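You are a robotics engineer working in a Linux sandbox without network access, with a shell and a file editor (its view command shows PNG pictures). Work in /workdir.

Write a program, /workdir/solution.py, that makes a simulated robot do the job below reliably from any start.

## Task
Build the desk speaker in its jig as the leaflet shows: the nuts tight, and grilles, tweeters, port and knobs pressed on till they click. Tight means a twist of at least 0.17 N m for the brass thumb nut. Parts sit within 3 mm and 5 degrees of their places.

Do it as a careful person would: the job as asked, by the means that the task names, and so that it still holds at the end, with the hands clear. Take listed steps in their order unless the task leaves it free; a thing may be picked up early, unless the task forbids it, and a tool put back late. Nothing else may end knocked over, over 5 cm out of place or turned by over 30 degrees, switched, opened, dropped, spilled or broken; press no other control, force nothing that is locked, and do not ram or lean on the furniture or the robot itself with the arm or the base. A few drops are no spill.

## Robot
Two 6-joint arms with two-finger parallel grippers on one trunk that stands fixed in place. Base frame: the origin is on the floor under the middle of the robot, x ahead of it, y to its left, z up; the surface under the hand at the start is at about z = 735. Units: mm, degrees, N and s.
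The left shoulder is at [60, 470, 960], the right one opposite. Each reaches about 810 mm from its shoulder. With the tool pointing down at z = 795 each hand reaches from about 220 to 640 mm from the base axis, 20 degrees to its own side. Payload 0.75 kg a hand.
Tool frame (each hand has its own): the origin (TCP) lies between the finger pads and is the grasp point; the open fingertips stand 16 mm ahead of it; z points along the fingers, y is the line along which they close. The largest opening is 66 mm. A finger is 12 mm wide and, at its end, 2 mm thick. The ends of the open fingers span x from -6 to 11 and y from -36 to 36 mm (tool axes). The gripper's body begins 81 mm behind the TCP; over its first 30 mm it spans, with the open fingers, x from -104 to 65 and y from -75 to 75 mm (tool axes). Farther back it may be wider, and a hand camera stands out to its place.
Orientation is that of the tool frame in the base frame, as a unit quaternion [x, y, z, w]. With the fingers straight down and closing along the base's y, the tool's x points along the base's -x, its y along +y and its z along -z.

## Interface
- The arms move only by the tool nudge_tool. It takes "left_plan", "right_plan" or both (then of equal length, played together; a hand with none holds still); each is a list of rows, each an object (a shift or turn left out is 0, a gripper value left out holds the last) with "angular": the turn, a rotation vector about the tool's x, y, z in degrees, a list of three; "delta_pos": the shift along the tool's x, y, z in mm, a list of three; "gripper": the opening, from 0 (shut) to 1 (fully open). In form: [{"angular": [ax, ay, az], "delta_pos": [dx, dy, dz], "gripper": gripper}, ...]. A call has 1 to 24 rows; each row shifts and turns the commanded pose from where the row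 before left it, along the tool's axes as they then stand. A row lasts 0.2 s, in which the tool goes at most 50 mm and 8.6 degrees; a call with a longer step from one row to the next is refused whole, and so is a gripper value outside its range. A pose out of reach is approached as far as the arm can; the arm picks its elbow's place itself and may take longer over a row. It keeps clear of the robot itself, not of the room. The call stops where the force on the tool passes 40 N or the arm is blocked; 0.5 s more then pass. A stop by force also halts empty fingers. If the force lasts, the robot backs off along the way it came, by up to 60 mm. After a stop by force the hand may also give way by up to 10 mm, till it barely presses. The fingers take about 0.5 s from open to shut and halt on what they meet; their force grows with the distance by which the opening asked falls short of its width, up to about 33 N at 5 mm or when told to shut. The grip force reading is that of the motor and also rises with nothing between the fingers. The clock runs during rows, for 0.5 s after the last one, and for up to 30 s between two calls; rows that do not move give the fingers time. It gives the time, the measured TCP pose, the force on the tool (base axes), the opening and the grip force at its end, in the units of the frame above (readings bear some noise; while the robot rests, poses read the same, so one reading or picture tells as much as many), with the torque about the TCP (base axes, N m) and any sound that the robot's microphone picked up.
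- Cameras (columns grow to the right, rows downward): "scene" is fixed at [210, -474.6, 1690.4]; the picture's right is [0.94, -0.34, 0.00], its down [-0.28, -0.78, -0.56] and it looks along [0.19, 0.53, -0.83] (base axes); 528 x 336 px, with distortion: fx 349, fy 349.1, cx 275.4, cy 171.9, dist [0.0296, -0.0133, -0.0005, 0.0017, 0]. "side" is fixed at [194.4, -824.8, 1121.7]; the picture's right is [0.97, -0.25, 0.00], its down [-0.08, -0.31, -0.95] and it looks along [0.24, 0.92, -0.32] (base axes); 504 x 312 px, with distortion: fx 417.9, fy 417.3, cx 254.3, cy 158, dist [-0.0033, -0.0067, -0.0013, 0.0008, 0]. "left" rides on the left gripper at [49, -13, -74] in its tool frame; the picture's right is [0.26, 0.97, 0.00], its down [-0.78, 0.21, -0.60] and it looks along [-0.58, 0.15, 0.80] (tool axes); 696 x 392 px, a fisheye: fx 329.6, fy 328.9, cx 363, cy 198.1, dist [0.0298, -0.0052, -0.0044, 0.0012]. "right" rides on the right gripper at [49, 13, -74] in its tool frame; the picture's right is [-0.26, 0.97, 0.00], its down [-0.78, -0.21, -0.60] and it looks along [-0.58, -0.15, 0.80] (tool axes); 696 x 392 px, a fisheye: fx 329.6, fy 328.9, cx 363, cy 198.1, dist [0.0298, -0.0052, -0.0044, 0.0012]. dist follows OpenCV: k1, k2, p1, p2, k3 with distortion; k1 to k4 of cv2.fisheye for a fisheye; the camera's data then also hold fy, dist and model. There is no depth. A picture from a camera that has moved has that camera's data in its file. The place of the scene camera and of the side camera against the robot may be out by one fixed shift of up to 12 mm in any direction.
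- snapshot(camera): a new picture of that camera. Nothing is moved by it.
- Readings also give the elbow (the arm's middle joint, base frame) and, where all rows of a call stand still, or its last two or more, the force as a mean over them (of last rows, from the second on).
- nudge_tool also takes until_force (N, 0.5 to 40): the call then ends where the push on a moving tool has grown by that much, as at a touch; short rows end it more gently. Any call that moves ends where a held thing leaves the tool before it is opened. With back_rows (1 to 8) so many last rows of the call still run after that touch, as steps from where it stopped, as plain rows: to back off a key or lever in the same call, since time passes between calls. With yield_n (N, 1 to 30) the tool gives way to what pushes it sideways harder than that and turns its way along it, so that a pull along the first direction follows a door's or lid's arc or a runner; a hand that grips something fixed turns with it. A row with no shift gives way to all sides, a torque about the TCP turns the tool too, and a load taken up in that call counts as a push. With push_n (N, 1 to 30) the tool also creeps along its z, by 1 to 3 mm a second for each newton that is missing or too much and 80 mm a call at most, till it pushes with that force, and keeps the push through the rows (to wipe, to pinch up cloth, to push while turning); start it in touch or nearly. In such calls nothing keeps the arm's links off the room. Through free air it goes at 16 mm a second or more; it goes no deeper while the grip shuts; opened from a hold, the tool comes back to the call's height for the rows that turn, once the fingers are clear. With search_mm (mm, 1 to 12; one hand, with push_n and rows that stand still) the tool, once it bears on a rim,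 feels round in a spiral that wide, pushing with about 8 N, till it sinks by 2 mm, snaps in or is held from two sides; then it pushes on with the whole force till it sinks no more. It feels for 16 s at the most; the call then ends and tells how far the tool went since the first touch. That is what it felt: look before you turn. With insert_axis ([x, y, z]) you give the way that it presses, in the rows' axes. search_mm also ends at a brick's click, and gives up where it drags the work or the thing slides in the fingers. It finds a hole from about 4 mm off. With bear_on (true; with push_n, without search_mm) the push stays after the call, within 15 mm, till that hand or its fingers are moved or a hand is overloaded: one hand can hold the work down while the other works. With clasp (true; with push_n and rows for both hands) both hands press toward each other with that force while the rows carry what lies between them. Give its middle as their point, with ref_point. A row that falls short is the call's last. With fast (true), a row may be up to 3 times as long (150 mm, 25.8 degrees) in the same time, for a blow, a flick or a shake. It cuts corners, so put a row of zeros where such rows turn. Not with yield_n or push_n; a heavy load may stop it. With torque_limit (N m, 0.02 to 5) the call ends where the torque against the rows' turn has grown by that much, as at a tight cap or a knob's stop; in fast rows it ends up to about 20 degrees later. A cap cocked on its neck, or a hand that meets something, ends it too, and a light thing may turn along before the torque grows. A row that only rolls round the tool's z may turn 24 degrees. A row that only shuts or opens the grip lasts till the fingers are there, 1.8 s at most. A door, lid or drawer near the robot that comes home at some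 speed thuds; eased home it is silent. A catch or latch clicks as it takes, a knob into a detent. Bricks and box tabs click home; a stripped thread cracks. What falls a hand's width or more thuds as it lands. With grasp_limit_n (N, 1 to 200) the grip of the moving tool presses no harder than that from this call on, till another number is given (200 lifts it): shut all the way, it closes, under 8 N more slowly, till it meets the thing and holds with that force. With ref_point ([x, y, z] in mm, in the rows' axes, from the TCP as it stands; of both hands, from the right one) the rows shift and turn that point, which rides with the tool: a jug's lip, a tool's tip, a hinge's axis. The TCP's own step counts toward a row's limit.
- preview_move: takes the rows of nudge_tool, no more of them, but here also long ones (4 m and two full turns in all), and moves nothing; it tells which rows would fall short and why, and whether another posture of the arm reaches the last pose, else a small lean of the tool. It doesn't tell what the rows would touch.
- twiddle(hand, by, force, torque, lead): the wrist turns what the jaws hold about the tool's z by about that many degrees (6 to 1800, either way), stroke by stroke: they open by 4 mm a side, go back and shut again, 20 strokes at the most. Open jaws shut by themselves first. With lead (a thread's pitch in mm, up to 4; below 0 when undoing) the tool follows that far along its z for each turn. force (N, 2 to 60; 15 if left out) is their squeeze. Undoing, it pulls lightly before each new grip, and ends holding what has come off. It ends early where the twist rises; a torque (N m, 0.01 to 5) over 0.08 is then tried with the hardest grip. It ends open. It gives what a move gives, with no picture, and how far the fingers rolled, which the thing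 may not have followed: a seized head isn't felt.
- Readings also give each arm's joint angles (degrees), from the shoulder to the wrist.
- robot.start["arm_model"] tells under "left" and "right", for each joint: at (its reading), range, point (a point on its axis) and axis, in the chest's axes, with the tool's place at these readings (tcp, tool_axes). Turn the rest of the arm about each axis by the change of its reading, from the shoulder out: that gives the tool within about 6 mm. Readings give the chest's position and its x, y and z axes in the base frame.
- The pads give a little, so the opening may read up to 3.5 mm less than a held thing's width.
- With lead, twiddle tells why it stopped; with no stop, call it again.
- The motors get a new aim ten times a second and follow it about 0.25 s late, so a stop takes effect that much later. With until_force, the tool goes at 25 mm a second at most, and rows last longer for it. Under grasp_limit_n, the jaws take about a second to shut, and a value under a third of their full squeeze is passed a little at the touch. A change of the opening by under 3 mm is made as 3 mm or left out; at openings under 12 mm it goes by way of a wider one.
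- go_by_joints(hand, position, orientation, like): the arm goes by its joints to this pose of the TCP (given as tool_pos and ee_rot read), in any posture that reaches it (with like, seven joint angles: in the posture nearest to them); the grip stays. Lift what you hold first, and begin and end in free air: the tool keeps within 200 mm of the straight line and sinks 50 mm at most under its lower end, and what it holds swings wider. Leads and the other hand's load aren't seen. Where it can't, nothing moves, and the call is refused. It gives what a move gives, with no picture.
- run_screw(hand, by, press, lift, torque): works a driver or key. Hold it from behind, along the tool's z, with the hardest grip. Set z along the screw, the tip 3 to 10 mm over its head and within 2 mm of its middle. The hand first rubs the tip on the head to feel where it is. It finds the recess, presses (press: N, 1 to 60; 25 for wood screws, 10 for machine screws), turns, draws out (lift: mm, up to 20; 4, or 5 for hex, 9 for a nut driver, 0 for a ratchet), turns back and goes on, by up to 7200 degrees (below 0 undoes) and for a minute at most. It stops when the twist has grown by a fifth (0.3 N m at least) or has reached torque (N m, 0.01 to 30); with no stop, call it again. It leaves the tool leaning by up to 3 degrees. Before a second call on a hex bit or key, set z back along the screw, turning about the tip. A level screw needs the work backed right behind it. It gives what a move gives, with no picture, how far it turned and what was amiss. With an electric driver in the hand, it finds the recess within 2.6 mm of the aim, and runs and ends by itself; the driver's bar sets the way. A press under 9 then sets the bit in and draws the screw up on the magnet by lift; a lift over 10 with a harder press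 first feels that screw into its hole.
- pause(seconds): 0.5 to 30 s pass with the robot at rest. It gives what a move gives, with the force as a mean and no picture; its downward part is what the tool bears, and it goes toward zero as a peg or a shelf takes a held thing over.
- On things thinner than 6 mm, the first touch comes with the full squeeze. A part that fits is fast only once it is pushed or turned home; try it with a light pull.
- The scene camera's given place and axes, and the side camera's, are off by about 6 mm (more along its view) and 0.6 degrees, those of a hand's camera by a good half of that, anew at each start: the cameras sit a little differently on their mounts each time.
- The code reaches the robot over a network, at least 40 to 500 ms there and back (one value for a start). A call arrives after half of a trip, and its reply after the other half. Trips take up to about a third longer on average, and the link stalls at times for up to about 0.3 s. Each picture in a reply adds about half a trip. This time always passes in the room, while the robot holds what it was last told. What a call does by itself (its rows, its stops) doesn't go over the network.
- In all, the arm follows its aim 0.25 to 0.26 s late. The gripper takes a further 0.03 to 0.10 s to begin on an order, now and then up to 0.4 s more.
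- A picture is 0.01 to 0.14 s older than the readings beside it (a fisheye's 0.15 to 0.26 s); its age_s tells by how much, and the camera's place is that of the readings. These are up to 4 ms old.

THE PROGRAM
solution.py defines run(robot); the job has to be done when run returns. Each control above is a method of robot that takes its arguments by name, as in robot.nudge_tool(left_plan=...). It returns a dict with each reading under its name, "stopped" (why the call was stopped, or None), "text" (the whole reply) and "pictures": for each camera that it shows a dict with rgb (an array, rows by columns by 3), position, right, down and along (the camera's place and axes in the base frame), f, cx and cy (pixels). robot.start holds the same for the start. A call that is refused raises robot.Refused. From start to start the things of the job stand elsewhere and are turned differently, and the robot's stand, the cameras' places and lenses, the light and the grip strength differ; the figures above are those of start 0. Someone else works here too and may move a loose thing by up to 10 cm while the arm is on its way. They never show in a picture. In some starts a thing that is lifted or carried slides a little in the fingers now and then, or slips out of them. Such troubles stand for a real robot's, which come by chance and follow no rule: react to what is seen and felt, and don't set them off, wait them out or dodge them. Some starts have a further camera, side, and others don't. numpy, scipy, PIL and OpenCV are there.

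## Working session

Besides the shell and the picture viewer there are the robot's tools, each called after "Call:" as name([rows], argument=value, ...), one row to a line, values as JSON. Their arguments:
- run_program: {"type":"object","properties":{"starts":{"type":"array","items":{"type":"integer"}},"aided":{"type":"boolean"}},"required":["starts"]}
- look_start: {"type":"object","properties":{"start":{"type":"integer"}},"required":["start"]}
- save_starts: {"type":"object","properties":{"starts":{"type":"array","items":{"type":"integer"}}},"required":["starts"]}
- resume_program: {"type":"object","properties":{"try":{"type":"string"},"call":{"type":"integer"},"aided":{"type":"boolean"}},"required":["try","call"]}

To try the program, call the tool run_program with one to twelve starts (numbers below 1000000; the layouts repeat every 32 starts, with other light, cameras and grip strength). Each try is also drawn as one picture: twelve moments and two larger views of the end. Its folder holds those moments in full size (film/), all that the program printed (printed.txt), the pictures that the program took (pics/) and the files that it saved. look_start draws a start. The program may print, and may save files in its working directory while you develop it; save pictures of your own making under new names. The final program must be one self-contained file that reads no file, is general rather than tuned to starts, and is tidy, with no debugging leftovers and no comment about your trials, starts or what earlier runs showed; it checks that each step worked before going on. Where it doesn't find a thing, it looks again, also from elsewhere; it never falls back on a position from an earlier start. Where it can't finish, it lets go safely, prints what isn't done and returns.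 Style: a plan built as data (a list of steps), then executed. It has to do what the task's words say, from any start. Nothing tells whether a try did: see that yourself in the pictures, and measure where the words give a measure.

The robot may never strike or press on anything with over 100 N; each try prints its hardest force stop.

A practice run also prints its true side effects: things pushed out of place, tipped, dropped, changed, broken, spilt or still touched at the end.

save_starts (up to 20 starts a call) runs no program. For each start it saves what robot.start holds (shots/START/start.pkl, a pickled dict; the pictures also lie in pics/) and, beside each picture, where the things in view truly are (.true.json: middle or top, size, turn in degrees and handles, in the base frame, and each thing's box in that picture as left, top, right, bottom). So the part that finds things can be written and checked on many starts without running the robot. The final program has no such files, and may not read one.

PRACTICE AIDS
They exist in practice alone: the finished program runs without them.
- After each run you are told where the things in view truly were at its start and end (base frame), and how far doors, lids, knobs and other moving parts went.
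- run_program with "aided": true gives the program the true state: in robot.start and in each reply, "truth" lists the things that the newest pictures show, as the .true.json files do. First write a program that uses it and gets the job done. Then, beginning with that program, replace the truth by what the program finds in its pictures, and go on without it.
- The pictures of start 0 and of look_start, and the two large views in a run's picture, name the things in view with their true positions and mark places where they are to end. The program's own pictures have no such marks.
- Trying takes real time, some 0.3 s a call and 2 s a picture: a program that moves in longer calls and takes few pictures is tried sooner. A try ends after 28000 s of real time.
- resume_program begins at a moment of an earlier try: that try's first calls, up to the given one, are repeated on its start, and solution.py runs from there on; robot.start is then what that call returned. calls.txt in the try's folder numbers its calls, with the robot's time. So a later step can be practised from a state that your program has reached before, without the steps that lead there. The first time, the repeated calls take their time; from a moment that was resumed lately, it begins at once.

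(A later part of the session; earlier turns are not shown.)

```bash
cd /workdir; cat src/h_bench.py
```

```text
# ---------------------------------------------------------------------------------------------
# The bench: what lies where
# ---------------------------------------------------------------------------------------------

CABINET_REGION = ((300, 700), (-250, 320))
KIT_REGION = ((-250, 170), (-545, 520))  # from the cabinet; another job's things lie beyond
STANDS_BEGIN, TRUNK_FRONT = 165.0, 185.0
# In the order in which they are looked for: how many the kit has, and the least quality of a sighting.
KIT = {BAFFLE: (1, 0.42), GRILLE: (2, 0.42), TWEETER: (2, 0.45), NUT: (4, 0.5), KNOB: (2, 0.45), BATTERY: (1, 0.3),
       PORT: (1, 0.52), DRIVER: (2, 0.45), AMPLIFIER: (1, 0.4), FULL_RACK: (1, 0.35), PAD: (2, 0.45)}
# The tilts at which the round parts may come to lie after a fall.
TOPPLED = {kind: [ToppledKind(kind, tilt) for tilt in (side, 180)]
           for kind, side in {NUT: 90, DRIVER: 65, GRILLE: 90, TWEETER: 66, PORT: 81, KNOB: 90}.items()}


class Part:
    def __init__(self, kind, T):
        self.kind, self.T, self.fitted = kind, T, False


def covers(shape, T, point, margin):
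    """Whether a point lies within a margin of a shape's footprint."""
    local = apply(inv(T), point)[:2]
    if not len(shape.boxes):
        return np.linalg.norm(local) < shape.high[0] + margin
    return bool(np.all((local > shape.low[:2] - margin) & (local < shape.high[:2] + margin)))


def quality(view, kind, fit, others):
    like, in_sight = likeness(view, kind.shape, fit.T, others)
    return fit.share * like * min(1.0, in_sight / 0.6)


def sightings(view, kind, region, others, foot=None, taken=()):
    """The poses at which a picture shows a part of this kind, each with its quality."""
    def free(T):
        return not any(covers(shape, U, T[:3, 3], 0.6 * min(kind.size) / 2) for shape, U in taken)

    found = []
    for _, T in candidates(view, kind, region, kind.foot if foot is None else foot, free=free):
        leeway = [5, 5, 1.5, 0.3, 0.3, 0.01 if kind.round else 6]
        fits = [view.search(kind.shape, U, leeway, None, 20, others) if kind.shape.plain
                else view.fit(kind.shape, U, leeway, None, others, (4, 3, 2))
                for U in (T @ upright(0, 0, 0, yaw) for yaw in range(0, kind.period, 90))]
        found.append(max(((quality(view, kind, fit, others), fit.T) for fit in fits), key=lambda pair: pair[0]))
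    return found


def fallen_sightings(view, kind, place, others):
    """How well a round part, standing or toppled, matches the picture about a place: triples of quality, kind and pose."""
    found = []
    for lying in (kind, *TOPPLED[kind]):
        starts = [place @ upright(0, 0, 0, yaw) for yaw in range(0, 1 if lying.round else 360, 15)]
        starts.sort(key=lambda T: -max([score for score, *_ in view.best_shifts(lying.shape, T, 16, others)], default=0))
        for T in starts[:4]:
            fit = view.search(lying.shape, T, [8, 8, 1.5, 0.3, 0.3, 0.01 if lying.round else 10], None, 16, others)
            found.append((quality(view, lying, fit, others), lying, fit.T))
    return found


def best_places(found, least, apart):
    """Joins the sightings of one thing. Those that several pictures agree on come first."""
    places = []
    for score, T in sorted(found, key=lambda pair: -pair[0]):
        twin = next((place for place in places if distance(place[1], T) < apart), None)
        if twin is not None:
            twin[0].append(score)
        elif score > least:
            places.append(([score], T))
    places.sort(key=lambda place: -place[0][0] - 0.3 * sum(place[0][1:2]))
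    trace("places", [(np.round(scores[:3], 2).tolist(), T[:2, 3].round().tolist()) for scores, T in places])
    return [T for _, T in places]


class Bench:
    def __init__(self, calibration):
        self.calibration, self.parts, self.fixtures, self.host = calibration, [], [], CABINET.shape
        self.awkward = []  # the tool's poses at which the step in hand has failed

    @property
    def cabinet(self):
        return self.calibration.cabinet()

    def loose(self, kind):
        return [part for part in self.parts if part.kind is kind and not part.fitted]

    def lacking(self):
        return [kind for kind, (count, _) in KIT.items()
                if len(self.loose(DIVIDER if kind is FULL_RACK else kind)) < count]

    def others(self, *without):
        """The parts as pairs of shape and pose."""
        return [(part.kind.shape, part.T) for part in self.parts if part not in without]

    def things(self, *without):
        return [(self.host, self.cabinet), *self.others(*without)]

    def mark_fitted(self, part, seat):
        """Once the baffle is on, it and what it covers count as the cabinet."""
        part.fitted, part.T = True, self.cabinet @ seat
        if part.kind is BAFFLE:
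            self.host, self.parts = CLOSED_CABINET, [part for part in self.parts if not part.fitted]

    def foreseen(self, part, plan):
        """The bench as it will be when a part's turn comes, if it is the last of its kind."""
        bench = Bench(self.calibration)
        bench.fixtures, bench.parts = self.fixtures, [Part(other.kind, other.T) for other in self.parts if other is not part]
        for step in plan:
            if bench.loose(step.kind):
                bench.mark_fitted(bench.loose(step.kind)[0], step.seat)
            elif step.kind is part.kind:
                break
        return bench

    def region(self):
        return np.array(KIT_REGION) + self.cabinet[:2, 3:]

    def find_cabinet(self, views):
        fits = [(view.search(CABINET.shape, T, [12, 12, 12, 4, 4, 4], view.eye, 16), view) for view in views
                for _, T in candidates(view, CABINET, CABINET_REGION, yaws=np.arange(-30, 31, 3), most=3)]
        fit, view = max(fits, key=lambda pair: pair[0].share * min(pair[0].count, 400), default=(Fit(None), None))
        trace("cabinet", fit.share, fit.count)
        if fit.share < 0.62 or fit.count < 200:
            return False
        self.calibration.x[24:] = *fit.T[:2, 3], yaw_of(fit.T)
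        self.calibration.learn(view.side, view.q, inv(view.T) @ fit.T, fit.information)
        return True

    def calibrate(self, views):
        """Learns the arms' errors from where the empty cabinet shows in the pictures."""
        for view in sorted(views, key=lambda view: np.linalg.norm(view.eye - self.cabinet[:3, 3])):
            view.recalibrate(self.calibration)
            fit = view.search(CABINET.shape, self.cabinet, [12, 12, 12, 4, 4, 4], view.eye, 50)
            trace("calibrate", view.side, fit.share, fit.count, twist_between(self.cabinet, fit.T, view.eye))
            if fit.share > 0.55 and fit.count > 100:
                self.calibration.learn(view.side, view.q, inv(view.T) @ fit.T, fit.information)

    def find_parts(self, views):
        """Adds the parts that are still lacking, as far as the pictures show them."""
        for view in views:
            view.recalibrate(self.calibration)
        for kind in self.lacking():
            least = KIT[kind][1]
            region, things = self.region(), self.things()
            if kind.foot > TABLE or kind is PAD:
                region[0, 1] -= 45
            found = [pair for view in views for pair in sightings(view, kind, region, things, taken=things + self.fixtures)]
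            trace("kind", kind.name)
            for T in best_places(found, least, max(14, 0.4 * min(kind.size))):
                if kind in self.lacking() and not any(
                        covers(kind.shape, part.T, T[:3, 3], 12) for part in self.loose(kind)):
                    self.add(kind, upright(*T[:2, 3], kind.foot, yaw_of(T)))

    def find_stray(self, view, kind, near, reach):
        """The part that the picture shows about a place, or None: on the table, on its stand, or in or on the cabinet."""
        things, found = self.things(), []
        region = np.clip(near[:2, None] + (-reach, reach), *np.hsplit(self.region(), 2))
        fixtures, inner = self.fixtures + [(JIG, self.cabinet)], CABINET_FOOT + (FACE if self.host is CLOSED_CABINET else FLOOR)
        for foot in {TABLE, kind.foot, inner}:
            known = things[foot == inner:] + fixtures * (foot == TABLE)
            seen = [(score, kind, T) for score, T in sightings(view, kind, region, things, foot, known)]
            for place in odd_places(view, kind, region, foot, known) if kind in TOPPLED else ():
                if covers(self.host, self.cabinet, place[:3, 3], 0) == (foot == inner):
                    seen += fallen_sightings(view, kind, place, things)
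            found += [triple for triple in seen if foot != inner or covers(self.host, self.cabinet, triple[2][:3, 3], 0)]
        trace("strays", [(round(score, 2), lying.tilt, T[:3, 3].round().tolist()) for score, lying, T in sorted(found, key=lambda triple: -triple[0])[:6]])
        score, lying, T = max(found, key=lambda triple: triple[0], default=(0, None, None))
        return Part(lying, levelled(T)) if score > KIT.get(kind, KIT[FULL_RACK])[1] else None

    def add(self, kind, T):
        if kind is FULL_RACK:
            self.fixtures.append((RACK, T))
            self.parts += [Part(DIVIDER, T @ pose((0, y, 0))) for y in RACK_SLOTS]
        else:
            self.fixtures += [(REST, T)] if kind is BAFFLE else []
            self.parts.append(Part(kind, T))

    def relief(self, *without):
        return Relief(self.things(*without) + self.fixtures + [(JIG, self.cabinet)], self.cabinet[0, 3] + STANDS_BEGIN)


class Relief:
    """A map of the heights of the things on the bench, as they are and grown by some margins."""

    CORNER, CELLS = np.array([100, -800]), (750, 1600)
    MARGINS, PENALTIES = (0, 2, 5, 11), np.array([20.0, 3.0, 1.2, 0.5])
    DEEPEST = 8.0  # the hand is somewhat slimmer than its points

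    def __init__(self, things, stands):
        self.stands = stands
        heights = np.full(self.CELLS[::-1], TABLE - 1, np.float32)
        tops = [(apply(T, size[5] * UP)[2], self._outline(kind, size, T))
                for shape, T in things for kind, size, _, _ in shape.solids]
        for top, outline in sorted(tops, key=lambda pair: pair[0]):
            cv2.fillConvexPoly(heights, np.rint(16 * (outline - self.CORNER)).astype(np.int32), float(top), shift=4)
        self.heights = np.array([cv2.dilate(heights, cv2.getStructuringElement(cv2.MORPH_ELLIPSE, (2 * m + 1,) * 2))
                                 for m in self.MARGINS])

    @staticmethod
    def _outline(kind, size, T):
        if kind == "box":
            return apply(T, size[[[0, 1, 5], [3, 1, 5], [3, 4, 5], [0, 4, 5]]])[:, :2]
        angle = np.linspace(0, 2 * np.pi, 20, False)
        return apply(T, size[[0, 1, 5]] + size[3] * np.c_[np.cos(angle), np.sin(angle), 0 * angle])[:, :2]

    def depths(self, points):
        """How far the points lie below the surface at the most, for each margin."""
        cells = np.clip(np.rint(points[:, :2] - self.CORNER).astype(int), 0, np.array(self.CELLS) - 1)
        return (self.heights[:, cells[:, 1], cells[:, 0]] - points[:, 2]).max(1)

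    def top_under(self, point):
        """The height of the highest thing within a hand's breadth of a point."""
        return float(self.depths(point * (1, 1, 0) + np.array([(x, y, 0) for x in (-40, 0, 40) for y in (-40, 0, 40)]))[-1])

    def overreach(self, points):
        """How far the points reach into where the leaflet and the other stands may be."""
        high = points[points[:, 2] > TABLE + 30]
        return (high[:, 0] - self.stands - np.minimum(0.3 * (high[:, 2] - TABLE), 35)).max(initial=0)

    def penalty(self, points):
        """What it counts against a pose that its points come near things, the stands or the trunk."""
        depths, near = self.depths(points), 0.08 * max(0, TRUNK_FRONT - points[:, 0].min())
        if depths[0] > self.DEEPEST:
            return np.inf
        return self.PENALTIES @ np.clip(depths / 8, 0, 5) ** 0.5 + 0.15 * self.overreach(points) + near
```

```bash
cd /workdir; cat src/j_move.py
```

```text
# ---------------------------------------------------------------------------------------------
# Getting about, and looking
# ---------------------------------------------------------------------------------------------

LOOK_BACK = 58.0
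# How a part may sit otherwise in the grip, as it was taken and after a slide: twists in tool axes if crisp, else in its own.
CRISP_LEEWAYS = [1.2, 0.5, 1.2, 0.8, 1.0, 0.8], [4.0, 0.8, 5.0, 2.0, 9.0, 2.0]
ROUND_LEEWAYS = [1.2, 0.5, 1.2, 0.1, 0.1, 0.1], [4.0, 0.8, 5.0, 0.1, 0.1, 0.1]
VAGUE_LEEWAYS = [3.0, 0.5, 0.6, 0.4, 1.0, 0.4], [4.0, 0.6, 2.5, 0.4, 9.0, 0.4]
SHIFTS = [(0, 0, 0, 0, 0, 0), (0, 0, 4, 0, 0, 0), (4, 0, 0, 0, 0, 0), (-4, 0, 0, 0, 0, 0)]
PIVOTS = [(0, 0, 0, 0, 7, 0), (0, 0, 0, 0, -7, 0)]
SWING_LEEWAY = [0.6, 0.4, 0.6, 0.4, 8.0, 0.4]
ROUND_PIVOTS, PIVOT_LEEWAY = [(0, 0, 0, 0, angle, 0) for angle in (-24, -16, -8, 8, 16, 24)], [2, 0.6, 2.5, 0.1, 9, 0.1]
# How a part may sit otherwise in its seat, as twists in the base's axes.
SEAT_LEEWAYS = {DIVIDER: [1, 0.5, 6, 0.4, 3, 0.4], PAD: [3, 3, 0.7, 0.3, 0.3, 3]}


def covariance(T, leeway):
    """A leeway that is given in a pose's axes, as a covariance in the base's."""
    axes = np.kron(np.eye(2), T[:3, :3])
    return axes @ np.diag(np.square(leeway)) @ axes.T


def station(side, x, y, z, yaw=0.0, pitch=0.0):
    """A pose of the left hand, or its mirror image for the right one."""
    return pose((x, MIRROR[side] * y, z), pointing(MIRROR[side] * yaw, pitch))


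def parking(side):
    return station(side, 330, 430, 1000)


def vantage(side, point, height, turn, farthest):
    """A pose from which a hand's camera looks down on a point, clear of the robot's body and of the stands."""
    bearing = np.degrees(np.arctan2(*(point[:2] - SHOULDER[side][:2])[::-1])) + turn
    x, y = point[:2] - 0.15 * height * rot_z(bearing)[:2, 0]
    return pose((np.clip(x, TRUNK_FRONT + 100, farthest), y, point[2] + height), pointing(bearing, -5))


def overlook(part, hold):
    """A pose behind the grasp from which the whole of the part shows between the open fingers, a divider's face too."""
    kind = part.kind
    along = apply(inv(hold.G), kind.shape.rigid_edges[:, :3])[:, 0]
    back = np.clip(max(along.mean() + 10, along.max() - 22), 0, 55)
    aside = -40 * MIRROR[hold.side] * (kind is DIVIDER)
    return part.T @ hold.G @ pose((back, aside, hold.grip.point[2] - kind.height - LOOK_BACK))


class Scout:
    """Moves the hands over the bench and keeps track of where things are."""

    def __init__(self, robot):
        self.arms = Arms(robot)
        self.calibration = self.arms.calibration
        self.bench = Bench(self.calibration)
        self.hold = None

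    def travel(self, side, goal, part=None, opening=None, rest=3):
        """Takes a hand, with the part that it may hold, over everything on the way to a pose."""
        arms, relief = self.arms, self.bench.relief(part)
        other = SIDES[1 - SIDES.index(side)]
        if distance(arms.tool(other), parking(other)) > 40 and distance(goal, parking(side)) > 1:
            self.travel(other, parking(other), rest=0)
        points = hand_points(side, round(max(opening or 0, arms.width(side))))
        droop = np.zeros(len(points))
        if part:
            load = apply(inv(self.hold.G), part.kind.shape.rigid_edges[:, :3])
            points, droop = np.vstack([points, load]), np.r_[droop, 4 + 0.12 * np.linalg.norm(load - PINCH, axis=1)]
        start = arms.tool(side)
        samples = [arms.path(side, start, goal)(s) for s in np.linspace(0, 1, 30)]
        wanting = [relief.depths(apply(T, points) - droop[:, None] * UP)[-1] + 14 for T in samples]
        level = max([T[2, 3] + more for T, more in zip(samples, wanting) if more > 0], default=0)
        if level > start[2, 3] + 2:
            arms.rise(side, level - start[2, 3], 20)
        arms.anchor(side)
        start, above = arms.tool(side), lifted(goal, max(0, level - goal[2, 3]))
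        path, last = arms.path(side, start, above), level < goal[2, 3] + 2
        allowed = [relief.overreach(apply(T, points)) for T in (start, above)]

        def clear_of_stands(s):
            excess = relief.overreach(apply(path(s), points)) - np.interp(s, (0, 1), allowed)
            return shifted(path(s), np.array([-max(excess, 0), 0, 0]))

        if not (arms.follow(side, clear_of_stands, TRAVEL, opening, rest * last)
                and (last or arms.go(side, goal, 20, rest=rest))):
            raise Trouble(f"the {side} arm was stopped on its way")

    def close_in(self, side, goal, opening):
        """Takes an empty hand a short way to a pose: straight where nothing is in between."""
        arms, relief = self.arms, self.bench.relief()
        path, points = arms.path(side, arms.tool(side), goal), hand_points(side, opening)
        depths = [relief.depths(apply(path(s), points))[1] for s in np.linspace(0, 1, 12)]
        if max(depths) > max(0, depths[-1]):
            arms.go(side, lifted(goal, (arms.tool(side) - goal)[2, 3]), GENTLE, opening=opening)
        arms.go(side, goal, GENTLE, opening=opening, rest=3)

    def look_over(self, part, hold):
        """A picture from behind a grasp."""
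        T = overlook(part, hold)
        depth = self.bench.relief().depths(apply(T, hand_points(hold.side, FULL_OPENING)))[2]
        self.travel(hold.side, lifted(T, max(0, depth + 4)), opening=FULL_OPENING)
        return self.arms.look(hold.side)

    def look_along(self, side):
        """A picture along the cabinet from one of its ends, in which the table behind it shows too."""
        x, y = self.bench.cabinet[:2, 3] * (1, MIRROR[side])
        self.travel(side, station(side, x + 30, y + 215, 985, -80), opening=FULL_OPENING)
        return self.arms.look(side)

    def survey(self):
        """Finds the cameras' mounts, the cabinet and the kit's parts."""
        arms, bench, pictures = self.arms, self.bench, {side: [] for side in SIDES}
        for side in SIDES:
            arms.anchor(side)
        for left, right, wanted in ((290, 290, True), (480, 100, True), (290, 290, False), (100, 480, True)):
            arms.go_both({"left": station("left", 350, left, 1035, 0, -14),
                          "right": station("right", 350, right, 1035, 0, -14)}, rest=3)
            for side in SIDES * wanted:
                pictures[side].append(arms.snapshot(side))
        for side in SIDES:
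            self.calibration.mount[side] = find_mount([arms.robot.start["pictures"][side], *pictures[side]], arms.given[side])
        views = [arms.look(side, picture) for side in SIDES for picture in pictures[side]]
        if not bench.find_cabinet(views):
            raise Trouble("the cabinet is not in sight")
        views += [self.look_along(side) for side in SIDES]
        bench.calibrate(views)
        bench.find_parts(views)
        trace("calibration", self.calibration.x)
        trace("lacking", [kind.name for kind in bench.lacking()])

    def glance(self, kind, point, height, turn, reach):
        """Looks down on a point. Gives the part of a kind that shows within a reach of it, or None."""
        side, relief = min(SIDES, key=lambda side: np.linalg.norm(point - SHOULDER[side])), self.bench.relief()
        T = vantage(side, point, height, turn * MIRROR[side], relief.stands - 105)
        self.arms.rise(side, max(0, TABLE + 130 - self.arms.tool(side)[2, 3]), 20)
        self.travel(side, lifted(T, max(0, relief.top_under(T[:3, 3]) + 35 - T[2, 3])), opening=FULL_OPENING)
        view = self.arms.look(side)
        part = self.bench.find_stray(view, kind, point, reach)
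        trace("look for", kind.name, point, part and (part.kind.tilt, part.T[:3, 3], yaw_of(part.T)))
        trace_fit("stray", view, [(part.kind.shape, part.T)] if part else [])
        return part

    def look_for(self, kind, near=None):
        """Looks for a part of a kind about a place, then all over the bench, and then again from other sides."""
        grid = [self.bench.cabinet[:3, 3] + (x, y, 0) for x in (-170, -40, 90) for y in range(-440, 441, 220)]
        if near is not None:
            grid.sort(key=lambda point: np.linalg.norm(point - near))
            grid[:0] = [np.array([near[0] + x, near[1], TABLE]) for x in (0, 70, -70)]
        for count, point in enumerate(grid * 2):
            turn = 35 * ((count + count // len(grid)) % 3 - 1)
            part = self.glance(kind, point, 170, turn, 170)
            if part := part and self.glance(kind, part.T[:3, 3], 100 + part.kind.radius, turn / 2, 30 + part.kind.radius):
                self.bench.parts.append(part)
                return part
        raise Trouble(f"no {kind.name} is to be seen")

    def sight(self, view, part, radius, leeway):
        """Finds a standing part near where it was. Tells whether the picture shows it there."""
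        kind, others, T = part.kind, self.bench.things(part) + self.bench.fixtures, part.T
        leeway = [leeway, leeway, 2.5, 0.5, 0.5, 0.01 if kind.round else leeway]
        fit = view.search(kind.shape, T, leeway, apply(T, kind.middle), radius, others)
        score = quality(view, kind, fit, others) if fit.count else 0.0
        trace("sight", kind.name, fit.share, fit.count, score, twist_between(T, fit.T, T[:3, 3]))
        trace_fit("sight", view, [(kind.shape, fit.T)], others)
        if score < 0.38:
            return False
        ray = apply(fit.T, kind.level * UP) - view.eye
        higher = (fit.T - T)[2, 3]
        part.T = shifted(fit.T, ray / ray[2] * (0.6 * kind.crisp * np.clip(higher, -4, 4) - higher))
        return True

    def see_held(self, view, part):
        """Finds how the part sits in the fingers."""
        hold, kind = self.hold, part.kind
        shape = pad_shape(self.arms.width(hold.side) + 0.75) if kind is PAD else kind.shape
        T, pads = view.tool @ inv(hold.G), apply(view.tool, PINCH)
        axes = np.kron(np.eye(2), view.tool[:3, :3])
        leeways = ROUND_LEEWAYS if kind.round else CRISP_LEEWAYS if kind.crisp else VAGUE_LEEWAYS
        tight, loose = (covariance(view.tool if kind.crisp else T, leeway) for leeway in leeways)

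        def best_from(twists, leeway):
            return max((view.fit(shape, twisted(T, axes @ twist, pads), leeway, pads, (), (12, 8, 5, 3, 2), T)
                        for twist in twists), key=lambda fit: fit.share)

        best = max(Fit(T, share=0.3), view.fit(shape, T, tight, pads, (), (8, 5, 3, 2)), key=lambda fit: fit.share)
        slid = best_from(SHIFTS + PIVOTS * (not kind.round), loose)
        trace("held", kind.name, best.share, best.count, axes.T @ twist_between(T, best.T, pads),
              slid.share, axes.T @ twist_between(T, slid.T, pads))
        best = slid if slid.share > best.share + 0.12 else best
        if kind.round:
            pivoted = best_from(ROUND_PIVOTS, covariance(view.tool, PIVOT_LEEWAY))
            at_rim = np.radians(angle_between(T, pivoted.T)) * kind.size[0] / 2
            if pivoted.share > max(best.share, slid.share) + 0.06 and at_rim > 1.5:
                best = pivoted
                trace("pivoted", best.share, axes.T @ twist_between(T, best.T, pads))
        trace_fit("held", view, [(shape, best.T)])
        hold.G, part.T = inv(best.T) @ view.tool, best.T

    def see_swing(self, view, part, cabinet):
        """Finds how far a part that is part way into the cabinet has swung about the fingers' pads."""
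        shape, others = part.kind.shape, [(self.bench.host, cabinet)]
        T, pads = view.tool @ inv(self.hold.G), apply(view.tool, PINCH)
        leeway = covariance(view.tool, SWING_LEEWAY)
        best = max((view.fit(shape, turned(T, rot(angle * view.tool[:3, 1]), pads), leeway, pads, others, (8, 5, 3, 2), T)
                    for angle in range(-12, 13, 3)), key=lambda fit: fit.share)
        trace("swing", best.share, best.count, twist_between(T, best.T, pads))
        trace_fit("swing", view, [(shape, best.T)], others)
        self.hold.G, part.T = inv(best.T) @ view.tool, best.T

    def see_host(self, view, *without):
        """Finds the cabinet in a picture. Gives the fit, or None."""
        shape, T, others = self.bench.host, self.bench.cabinet, self.bench.others(*without)
        fit = view.search(shape, T, [3, 3, 2.5, 0.7, 0.7, 1.0], apply(view.tool, TIP), 20, others)
        trace("host", fit.share, fit.count, twist_between(T, fit.T, apply(view.tool, TIP)))
        trace_fit("host", view, [(shape, fit.T)] + [
            pair for pair in others if np.linalg.norm(pair[1][:3, 3] - apply(view.tool, TIP)) < 90], others)
        return fit if fit.share > 0.35 and fit.count > 20 else None

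    def see_seated(self, view, part, seat):
        """Finds a part about a pose in the cabinet's axes. Gives that pose and the part's as they show, or None."""
        kind, believed = part.kind, self.bench.cabinet
        host = kind is not BAFFLE and self.see_host(view, part)
        cabinet = host.T if host else believed
        others = [(shape, cabinet @ inv(believed) @ T) for shape, T in self.bench.things(part)]
        T = cabinet @ seat
        middle = apply(T, kind.middle)
        leeway = np.array(SEAT_LEEWAYS.get(kind, [3, 3, 4, 3, 3, 0.01 if kind.round else 3]))
        fit = view.fit(kind.shape, T, leeway, middle, others, (8, 5, 3, 2))
        if kind is DIVIDER:
            wedged = [view.fit(kind.shape, twisted(T, np.array([0, 0, height, 0, tilt, 0]), middle), leeway,
                               middle + height * UP, others, (12, 8, 5, 3, 2))
                      for height in range(6, 55, 6) for tilt in (0, -5, 5)]
            best = max((fit, *wedged), key=lambda fit: fit.share * fit.count * ((fit.T - T)[2, 3] > -4))
            fit = best if best.share > fit.share + 0.08 or (fit.T - T)[2, 3] < -4 else fit
        elif fit.share < 0.6:
            wider = view.search(kind.shape, T, leeway * (2, 2, 1, 1, 1, 2), middle, 30, others)
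            fit = wider if wider.share > fit.share + 0.1 else fit
        score = quality(view, kind, fit, others) if fit.count else 0.0
        trace("seated", kind.name, fit.share, fit.count, score, twist_between(T, fit.T, middle))
        trace_fit("seated", view, [(kind.shape, fit.T)], others)
        if score < 0.2:
            return None
        part.T = believed @ inv(cabinet) @ fit.T
        return T, fit.T
```

```bash
cd /workdir; cat src/k_hand.py src/m_run.py
```

```text
# ---------------------------------------------------------------------------------------------
# Taking a part, and feeling it into its seat
# ---------------------------------------------------------------------------------------------

CAUGHT = 2.4  # a part that stays this far above where it was sent has caught on something
SCRUB_FORCE, SCRUB_DRAG = 2.6, 2.0
WALL_FORCE = 0.35
LONGEST_DESCENT = 24.0  # of the open fingers, before it is checked that nothing is in their way
PRESSED_IN = 1.8  # by this much the readings take a hand to be too low after it has pressed
MOST_PIVOT = 10.0  # of a round part between the fingers
LANES = (0, 1.5, 0, -1.5, -3, -1, 1, 3, 1, -2)


class Handler(Scout):
    @property
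    def held(self):
        """The pose of the held part."""
        return self.arms.tool(self.hold.side) @ inv(self.hold.G)

    @property
    def foot(self):
        """The middle of the held part's underside, in tool axes."""
        return inv(self.hold.G)[:3, 3]

    @property
    def missed(self):
        """Whether the fingers have shut on nothing."""
        return self.arms.width(self.hold.side) < 0.6 * self.hold.grip.width

    def height_over(self, T):
        return (self.held - T)[2, 3]

    def felt(self, target):
        """The target, shifted level to under the held part."""
        return shifted(target, (self.held - target)[:3, 3] * (1, 1, 0))

    def carry(self, T, speed, rest=2):
        """Takes the held part to a pose. Tells whether nothing stopped it."""
        return self.arms.go(self.hold.side, T @ self.hold.G, speed, rest=rest)

    def settle(self, T):
        """Brings the held part over a pose more closely than one move does."""
        aim = T
        for _ in range(4):
            ran = self.carry(aim, CREEP)
            miss = (T - self.held)[:3, 3] * (1, 1, 0)
            trace("settle", twist_between(T, self.held, T[:3, 3]))
            if not ran or np.linalg.norm(miss) < 0.6:
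                return
            aim = shifted(aim, 0.4 * miss)

    def grasp(self, part, hold, goal):
        """Brings the open fingers down to a pose and shuts them on the part. Tells whether they hold it."""
        arms, kind, side, width = self.arms, part.kind, hold.side, hold.grip.width
        clear = (arms.tool(side) - goal)[2, 3]
        for height in np.linspace(clear, 0, int(clear / LONGEST_DESCENT) + 2)[1:]:
            arms.go(side, lifted(goal, height), 2 * CREEP, rest=2)
            miss = (inv(lifted(goal, height)) @ arms.tool(side))[:3, 3]
            trace("down", miss)
            if miss[2] < (-6 if height else -4):
                arms.rise(side, clear - height + 7)
                return False
        arms.play(Motion(arms, side).grip(0), grasp_limit_n=kind.squeeze)
        trace("shut", arms.width(side), arms.reply[side + "_grip_force"], (inv(goal) @ arms.tool(side))[:3, 3])
        if not 0.6 * width < arms.width(side) < width + 3:
            self.open_and_rise(side, max(width, arms.width(side)) + RELEASE_SLACK, clear + 7)
            return False
        self.hold, hold.G = hold, hold.G @ pose(miss * (1, 0, 1))
        arms.load[side], arms.gripped[side] = (kind.weight, apply(inv(hold.G), kind.middle)), arms.width(side)
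        return True

    def pick(self, part, leg):
        arms, hold, kind, side = self.arms, leg.hold, part.kind, leg.hold.side
        part.T, arms.anchored[side] = part.T @ leg.first_turn, False
        self.bench.awkward.append(part.T @ hold.G)
        found = self.sight(self.look_over(part, hold), part, 30, 6.0)
        if found:
            self.close_in(side, lifted(part.T @ hold.G, kind.height - hold.grip.point[2] + 8), hold.grip.width + PICK_SLACK)
            found = not (kind.round or kind.tilt) or self.sight(arms.look(side), part, 10, 2.0)
        if not (found and self.grasp(part, hold, part.T @ hold.G)):
            raise Lost("the fingers did not get hold of it" if found else "it is not where it was")
        self.bench.awkward.pop()
        hold.G, hold.planned = leg.last_turn @ hold.G, leg.last_turn @ hold.planned
        arms.rise(side, 25)

    def open_and_rise(self, side, opening, height):
        """Eases off whatever the hand bears, opens it and lifts it clear."""
        arms = self.arms
        arms.unload(side)
        here = arms.tool(side)
        motion = Motion(arms, side).to(here).rest(1).grip(opening)
        arms.play(motion.through(sum(paced(arms.path(side, here, lifted(here, height)), GENTLE), [])))

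    def let_go(self, part):
        hold, part.T, self.hold = self.hold, self.held, None
        top = max(part.T[2, 3] + part.kind.height, self.bench.relief(part).top_under(part.T[:3, 3]))
        self.open_and_rise(hold.side, hold.grip.width + RELEASE_SLACK,
                           top + 10 - apply(self.arms.tool(hold.side), TIP)[2])

    def feed(self, target, floor, free=()):
        """Lowers the held part by steps to a height over a pose, with long ones through the free heights.

        Tells whether it got there without catching."""
        while True:
            height = self.height_over(target)
            stride = min(14, height - free[0]) if free and free[0] + 4.5 < height < free[1] else 4.5
            height = max(floor, height - stride)
            ran = self.carry(lifted(target, height), max(CREEP, stride / 2))
            trace("feed", height, twist_between(target, self.held, target[:3, 3]))
            if not ran or self.height_over(target) > height + CAUGHT:
                return False
            if height == floor:
                return True

    def rubbing(self, target, radius, lanes):
        """Rubs the held part about on what it has caught on. Gives lane by lane its sinking and its last stroke's length.

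        The arm is stiff only toward its shoulder, so the strokes go that way while their lane drifts aside."""
        side, caught = self.hold.side, self.height_over(target)
        if not self.arms.anchored[side]:
            return
        self.arms.play(Motion(self.arms, side).to(lifted(target, caught) @ self.hold.G, -SCRUB_FORCE * UP, self.foot).rest(2))
        trace("lean", twist_between(target, self.held, target[:3, 3]))
        yield caught - self.height_over(target), np.inf
        out = unit((target[:3, 3] - SHOULDER[side]) * (1, 1, 0))
        aside = np.cross(UP, out)
        lane, bias, last = (self.held - target)[:3, 3] @ aside, 0.0, np.inf
        for count, goal in enumerate(lanes):
            motion = Motion(self.arms, side)
            turn = upright(0, 0, 0, np.degrees(1.2 / radius) * np.sin(2.4 * count) if radius else 0)
            for row in range(9):
                way = (-1) ** (count + row // 3)
                swing = way * (2 * (row % 3) - 1) / 3 * (1.6 + 0.12 * count)
                T = shifted(target, swing * out + (bias + lane + (goal - lane) * (row + 1) / 9) * aside + caught * UP)
                motion.to(T @ turn @ self.hold.G, way * SCRUB_DRAG * out - SCRUB_FORCE * UP, self.foot)
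            if not (self.arms.anchored[side] and self.arms.play(motion)):
                return
            offset = (self.held - target)[:3, 3]
            trace("scrub", goal, offset @ aside, offset @ out, offset[2], twist_between(target, self.held, target[:3, 3])[3:])
            yield caught - offset[2], abs(offset @ out - last)
            lane, bias, last = goal, np.clip(bias + 0.6 * (goal - offset @ aside), -4, 4), offset @ out

    def work_down(self, kind, target, floor, enough, free=(), entry=0):
        """Feeds the held part down, rubbing it about where it catches above the height that is enough.

        Gives the pose that it then is over, or None where it doesn't go on.
        A round part that is past its entry is rubbed only a little, as that tips it."""
        aimed = target
        for _ in range(6):
            if self.feed(target, floor, free) or self.height_over(target) <= enough:
                return target
            count = 0 if kind is DIVIDER else 4 if kind.round and self.height_over(target) < entry - 2.5 else len(LANES)
            lanes = self.rubbing((aimed + target) / 2, 0 if kind.round else kind.radius, LANES[:count])
            if not any(sinking > 2 for sinking, _ in lanes):
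                return self.felt(target) if self.height_over(target) <= enough else None
            target = self.felt(target)
        return None

    def line_up(self, part, step):
        """Brings the held part to just over its first touch. Gives the pose that it is to be let go at, as seen."""
        seen = None
        for _ in range(4):
            view = self.arms.look(self.hold.side)
            self.see_held(view, part)
            if part.kind.round and angle_between(self.hold.G, self.hold.planned) > MOST_PIVOT:
                raise Trouble("it has tipped between the fingers")
            fit = self.see_host(view)
            if fit and (seen is None or fit.count > seen.count / 2):
                seen = fit
            if seen is None:
                raise Trouble("the cabinet does not show")
            ready = lifted(seen.T @ step.release @ step.slant.pose(), step.entry + 6)
            miss = twist_between(self.held, ready, ready[:3, 3])
            trace("line up", miss)
            if np.linalg.norm(miss[:2]) < 3 and -8 < miss[2] < 2.5 and np.linalg.norm(miss[3:]) < 2.0:
                break
            self.carry(ready, GENTLE, rest=3)
        return seen.T @ step.release

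    def dip(self, part, step, target):
        """Puts the part's lowest corner in, brings that up to the walls, and rights the part about it.

        Gives the seat's pose as felt, or None where the corner doesn't go in."""
        slant, depth = step.slant, step.entry - step.slant.depth
        if slant is SQUARE:
            return target
        if self.work_down(part.kind, target @ slant.pose(), depth, depth + CAUGHT) is None:
            return None
        off_wall = unit(target[:3, :3] @ slant.shift)
        aside = np.cross(UP, off_wall)
        target = shifted(target, apply(self.held - target @ slant.pose(), slant.corner) @ aside * aside)
        trace("corner in", twist_between(target @ slant.pose(), self.held, apply(target, slant.corner) + depth * UP))
        poses = [lifted(target @ slant.pose(*shares), depth) @ self.hold.G for shares in slant.righting]
        self.arms.play(Motion(self.arms, self.hold.side).through(poses, -WALL_FORCE * off_wall, self.foot).rest(2))
        trace("dipped", twist_between(target, self.held, target[:3, 3] + depth * UP))
        return self.felt(target)

    def insert(self, part, step):
        """Works the held part down into its seat, with a new look for each try. Gives the seat's pose as seen."""
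        for _ in range(3):
            aimed = self.line_up(part, step)
            target = self.dip(part, step, aimed)
            if target is not None:
                target = self.work_down(part.kind, target, -2.0, min(7.5, 0.58 * step.entry), (8, step.entry - 7),
                                        step.entry)
            if target is not None:
                return aimed
            self.back_out(aimed, step)
        raise Trouble("it does not go in")

    def back_out(self, target, step):
        self.arms.rise(self.hold.side, step.entry + 12 - self.height_over(target), 2 * CREEP, rest=3)
        self.arms.anchor(self.hold.side)

    def square(self, part):
        """Levels a divider in the grip, and feels how far it stands out, by pressing its edge on the cabinet's end wall."""
        hold, side = self.hold, self.hold.side
        hold.G = turned(hold.G, hold.planned[:3, :3] @ hold.G[:3, :3].T, apply(hold.G, PINCH))
        wall = self.bench.cabinet @ pose((0, MIRROR[side] * END_WALL, RIM))
        self.travel(side, lifted(wall, 18) @ hold.G, part)
        self.feed(wall, -16.0, (6, 30))
        self.arms.press(side, (9,), PINCH, 8 * wall[:3, 0])
        trace("squared", twist_between(wall, self.held, wall[:3, 3]))
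        if abs(self.height_over(wall)) < 18:
            hold.G = lifted(hold.G, self.height_over(wall) + PRESSED_IN)
        self.arms.rise(side, 20)


# ---------------------------------------------------------------------------------------------
# The plan, in the leaflet's order
# ---------------------------------------------------------------------------------------------

# The fingers have room beside the battery only while they lean away from the near wall.
LEANING = Slant((18.5, 0, 0), (0, 15, 0), (-0.7, 0, 0))
# A pad is let fall the last bit, from a hand that leans away from the divider.
PAD_RELEASES = {s: Slant((0, 0, 0), (-4 * s, 0, 0), (0, 0, 12)) for s in SIGNS}
TO_THE_WALL = [(1, 0.5), (1, 0), (1, -0.2), (0.85, -0.2), (0.7, -0.3)]
BATTERY_CORNER = Slant((18.5, 33, 0), (-4, 0, 0), (-2, -3, 0), 5,
                       TO_THE_WALL + [(0.55, -0.4), (0.4, -0.5), (0.2, -0.5), (0, -0.5)])
# A divider's far end swings to and fro as it comes down, to find its slot.
DIVIDER_CORNER = Slant((-60.4, 0, 0), (0, -8, 0), (2.5, 0, 0), 11,
                       TO_THE_WALL + [(0.6 - 0.6 * row / 16, -0.6, 2 * np.sin(row * np.pi / 4)) for row in range(17)])

PLAN = [
    Step(BATTERY, (-26, 0, FLOOR), 7.5, "lay_in", release=LEANING, slant=BATTERY_CORNER, hover=(0, 0, 28)),
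    Step(AMPLIFIER, (31, 0, FLOOR), 9.0, "lay_in", hover=(-3, 0, 28)),
    Step(DIVIDER, (0, -42, FLOOR), 61.0, "slide_in", slant=DIVIDER_CORNER, stop=(0, 42, FLOOR)),
    Step(DIVIDER, (0, 42, FLOOR), 61.0, "slide_in", slant=DIVIDER_CORNER),
    *[Step(PAD, (0, s * 84.5, FLOOR), 49.0, "bed_down", release=PAD_RELEASES[s]) for s in (-1, 1)],
    Step(BAFFLE, (0, 0, RIM), 20.0, "lay_in", hover=(36, 0, 28), slack=8),
    *[Step(NUT, (x, y, FACE), 8.3, "screw_on", hover=(0, 0, 22)) for x, y in STUDS],
    *[Step(DRIVER, (-18, y, FACE - 21), 21.0, "lay_in") for y in (78, -78)],
    *[Step(GRILLE, (-18, y, FACE), 9.0, "click_in") for y in (78, -78)],
    Step(PORT, (-26, 0, FACE - 35.4), 35.4, "click_in"),
    *[Step(TWEETER, (38, y, FACE - 10.5), 10.5, "click_in") for y in (78, -78)],
    *[Step(KNOB, (39, y, FACE + 1), 13.0, "click_in") for y in (16, -16)],
]


def run(robot):
    builder, left = Builder(robot), list(PLAN)
    try:
        builder.survey()
        builder.prepare(PLAN)
        while left:
            builder.fit(left[0])
            left.pop(0)
    except Trouble as trouble:
        print(f"Stopped: {trouble}. Not fitted: {', '.join(step.kind.name for step in left)}.")
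    builder.withdraw()
```

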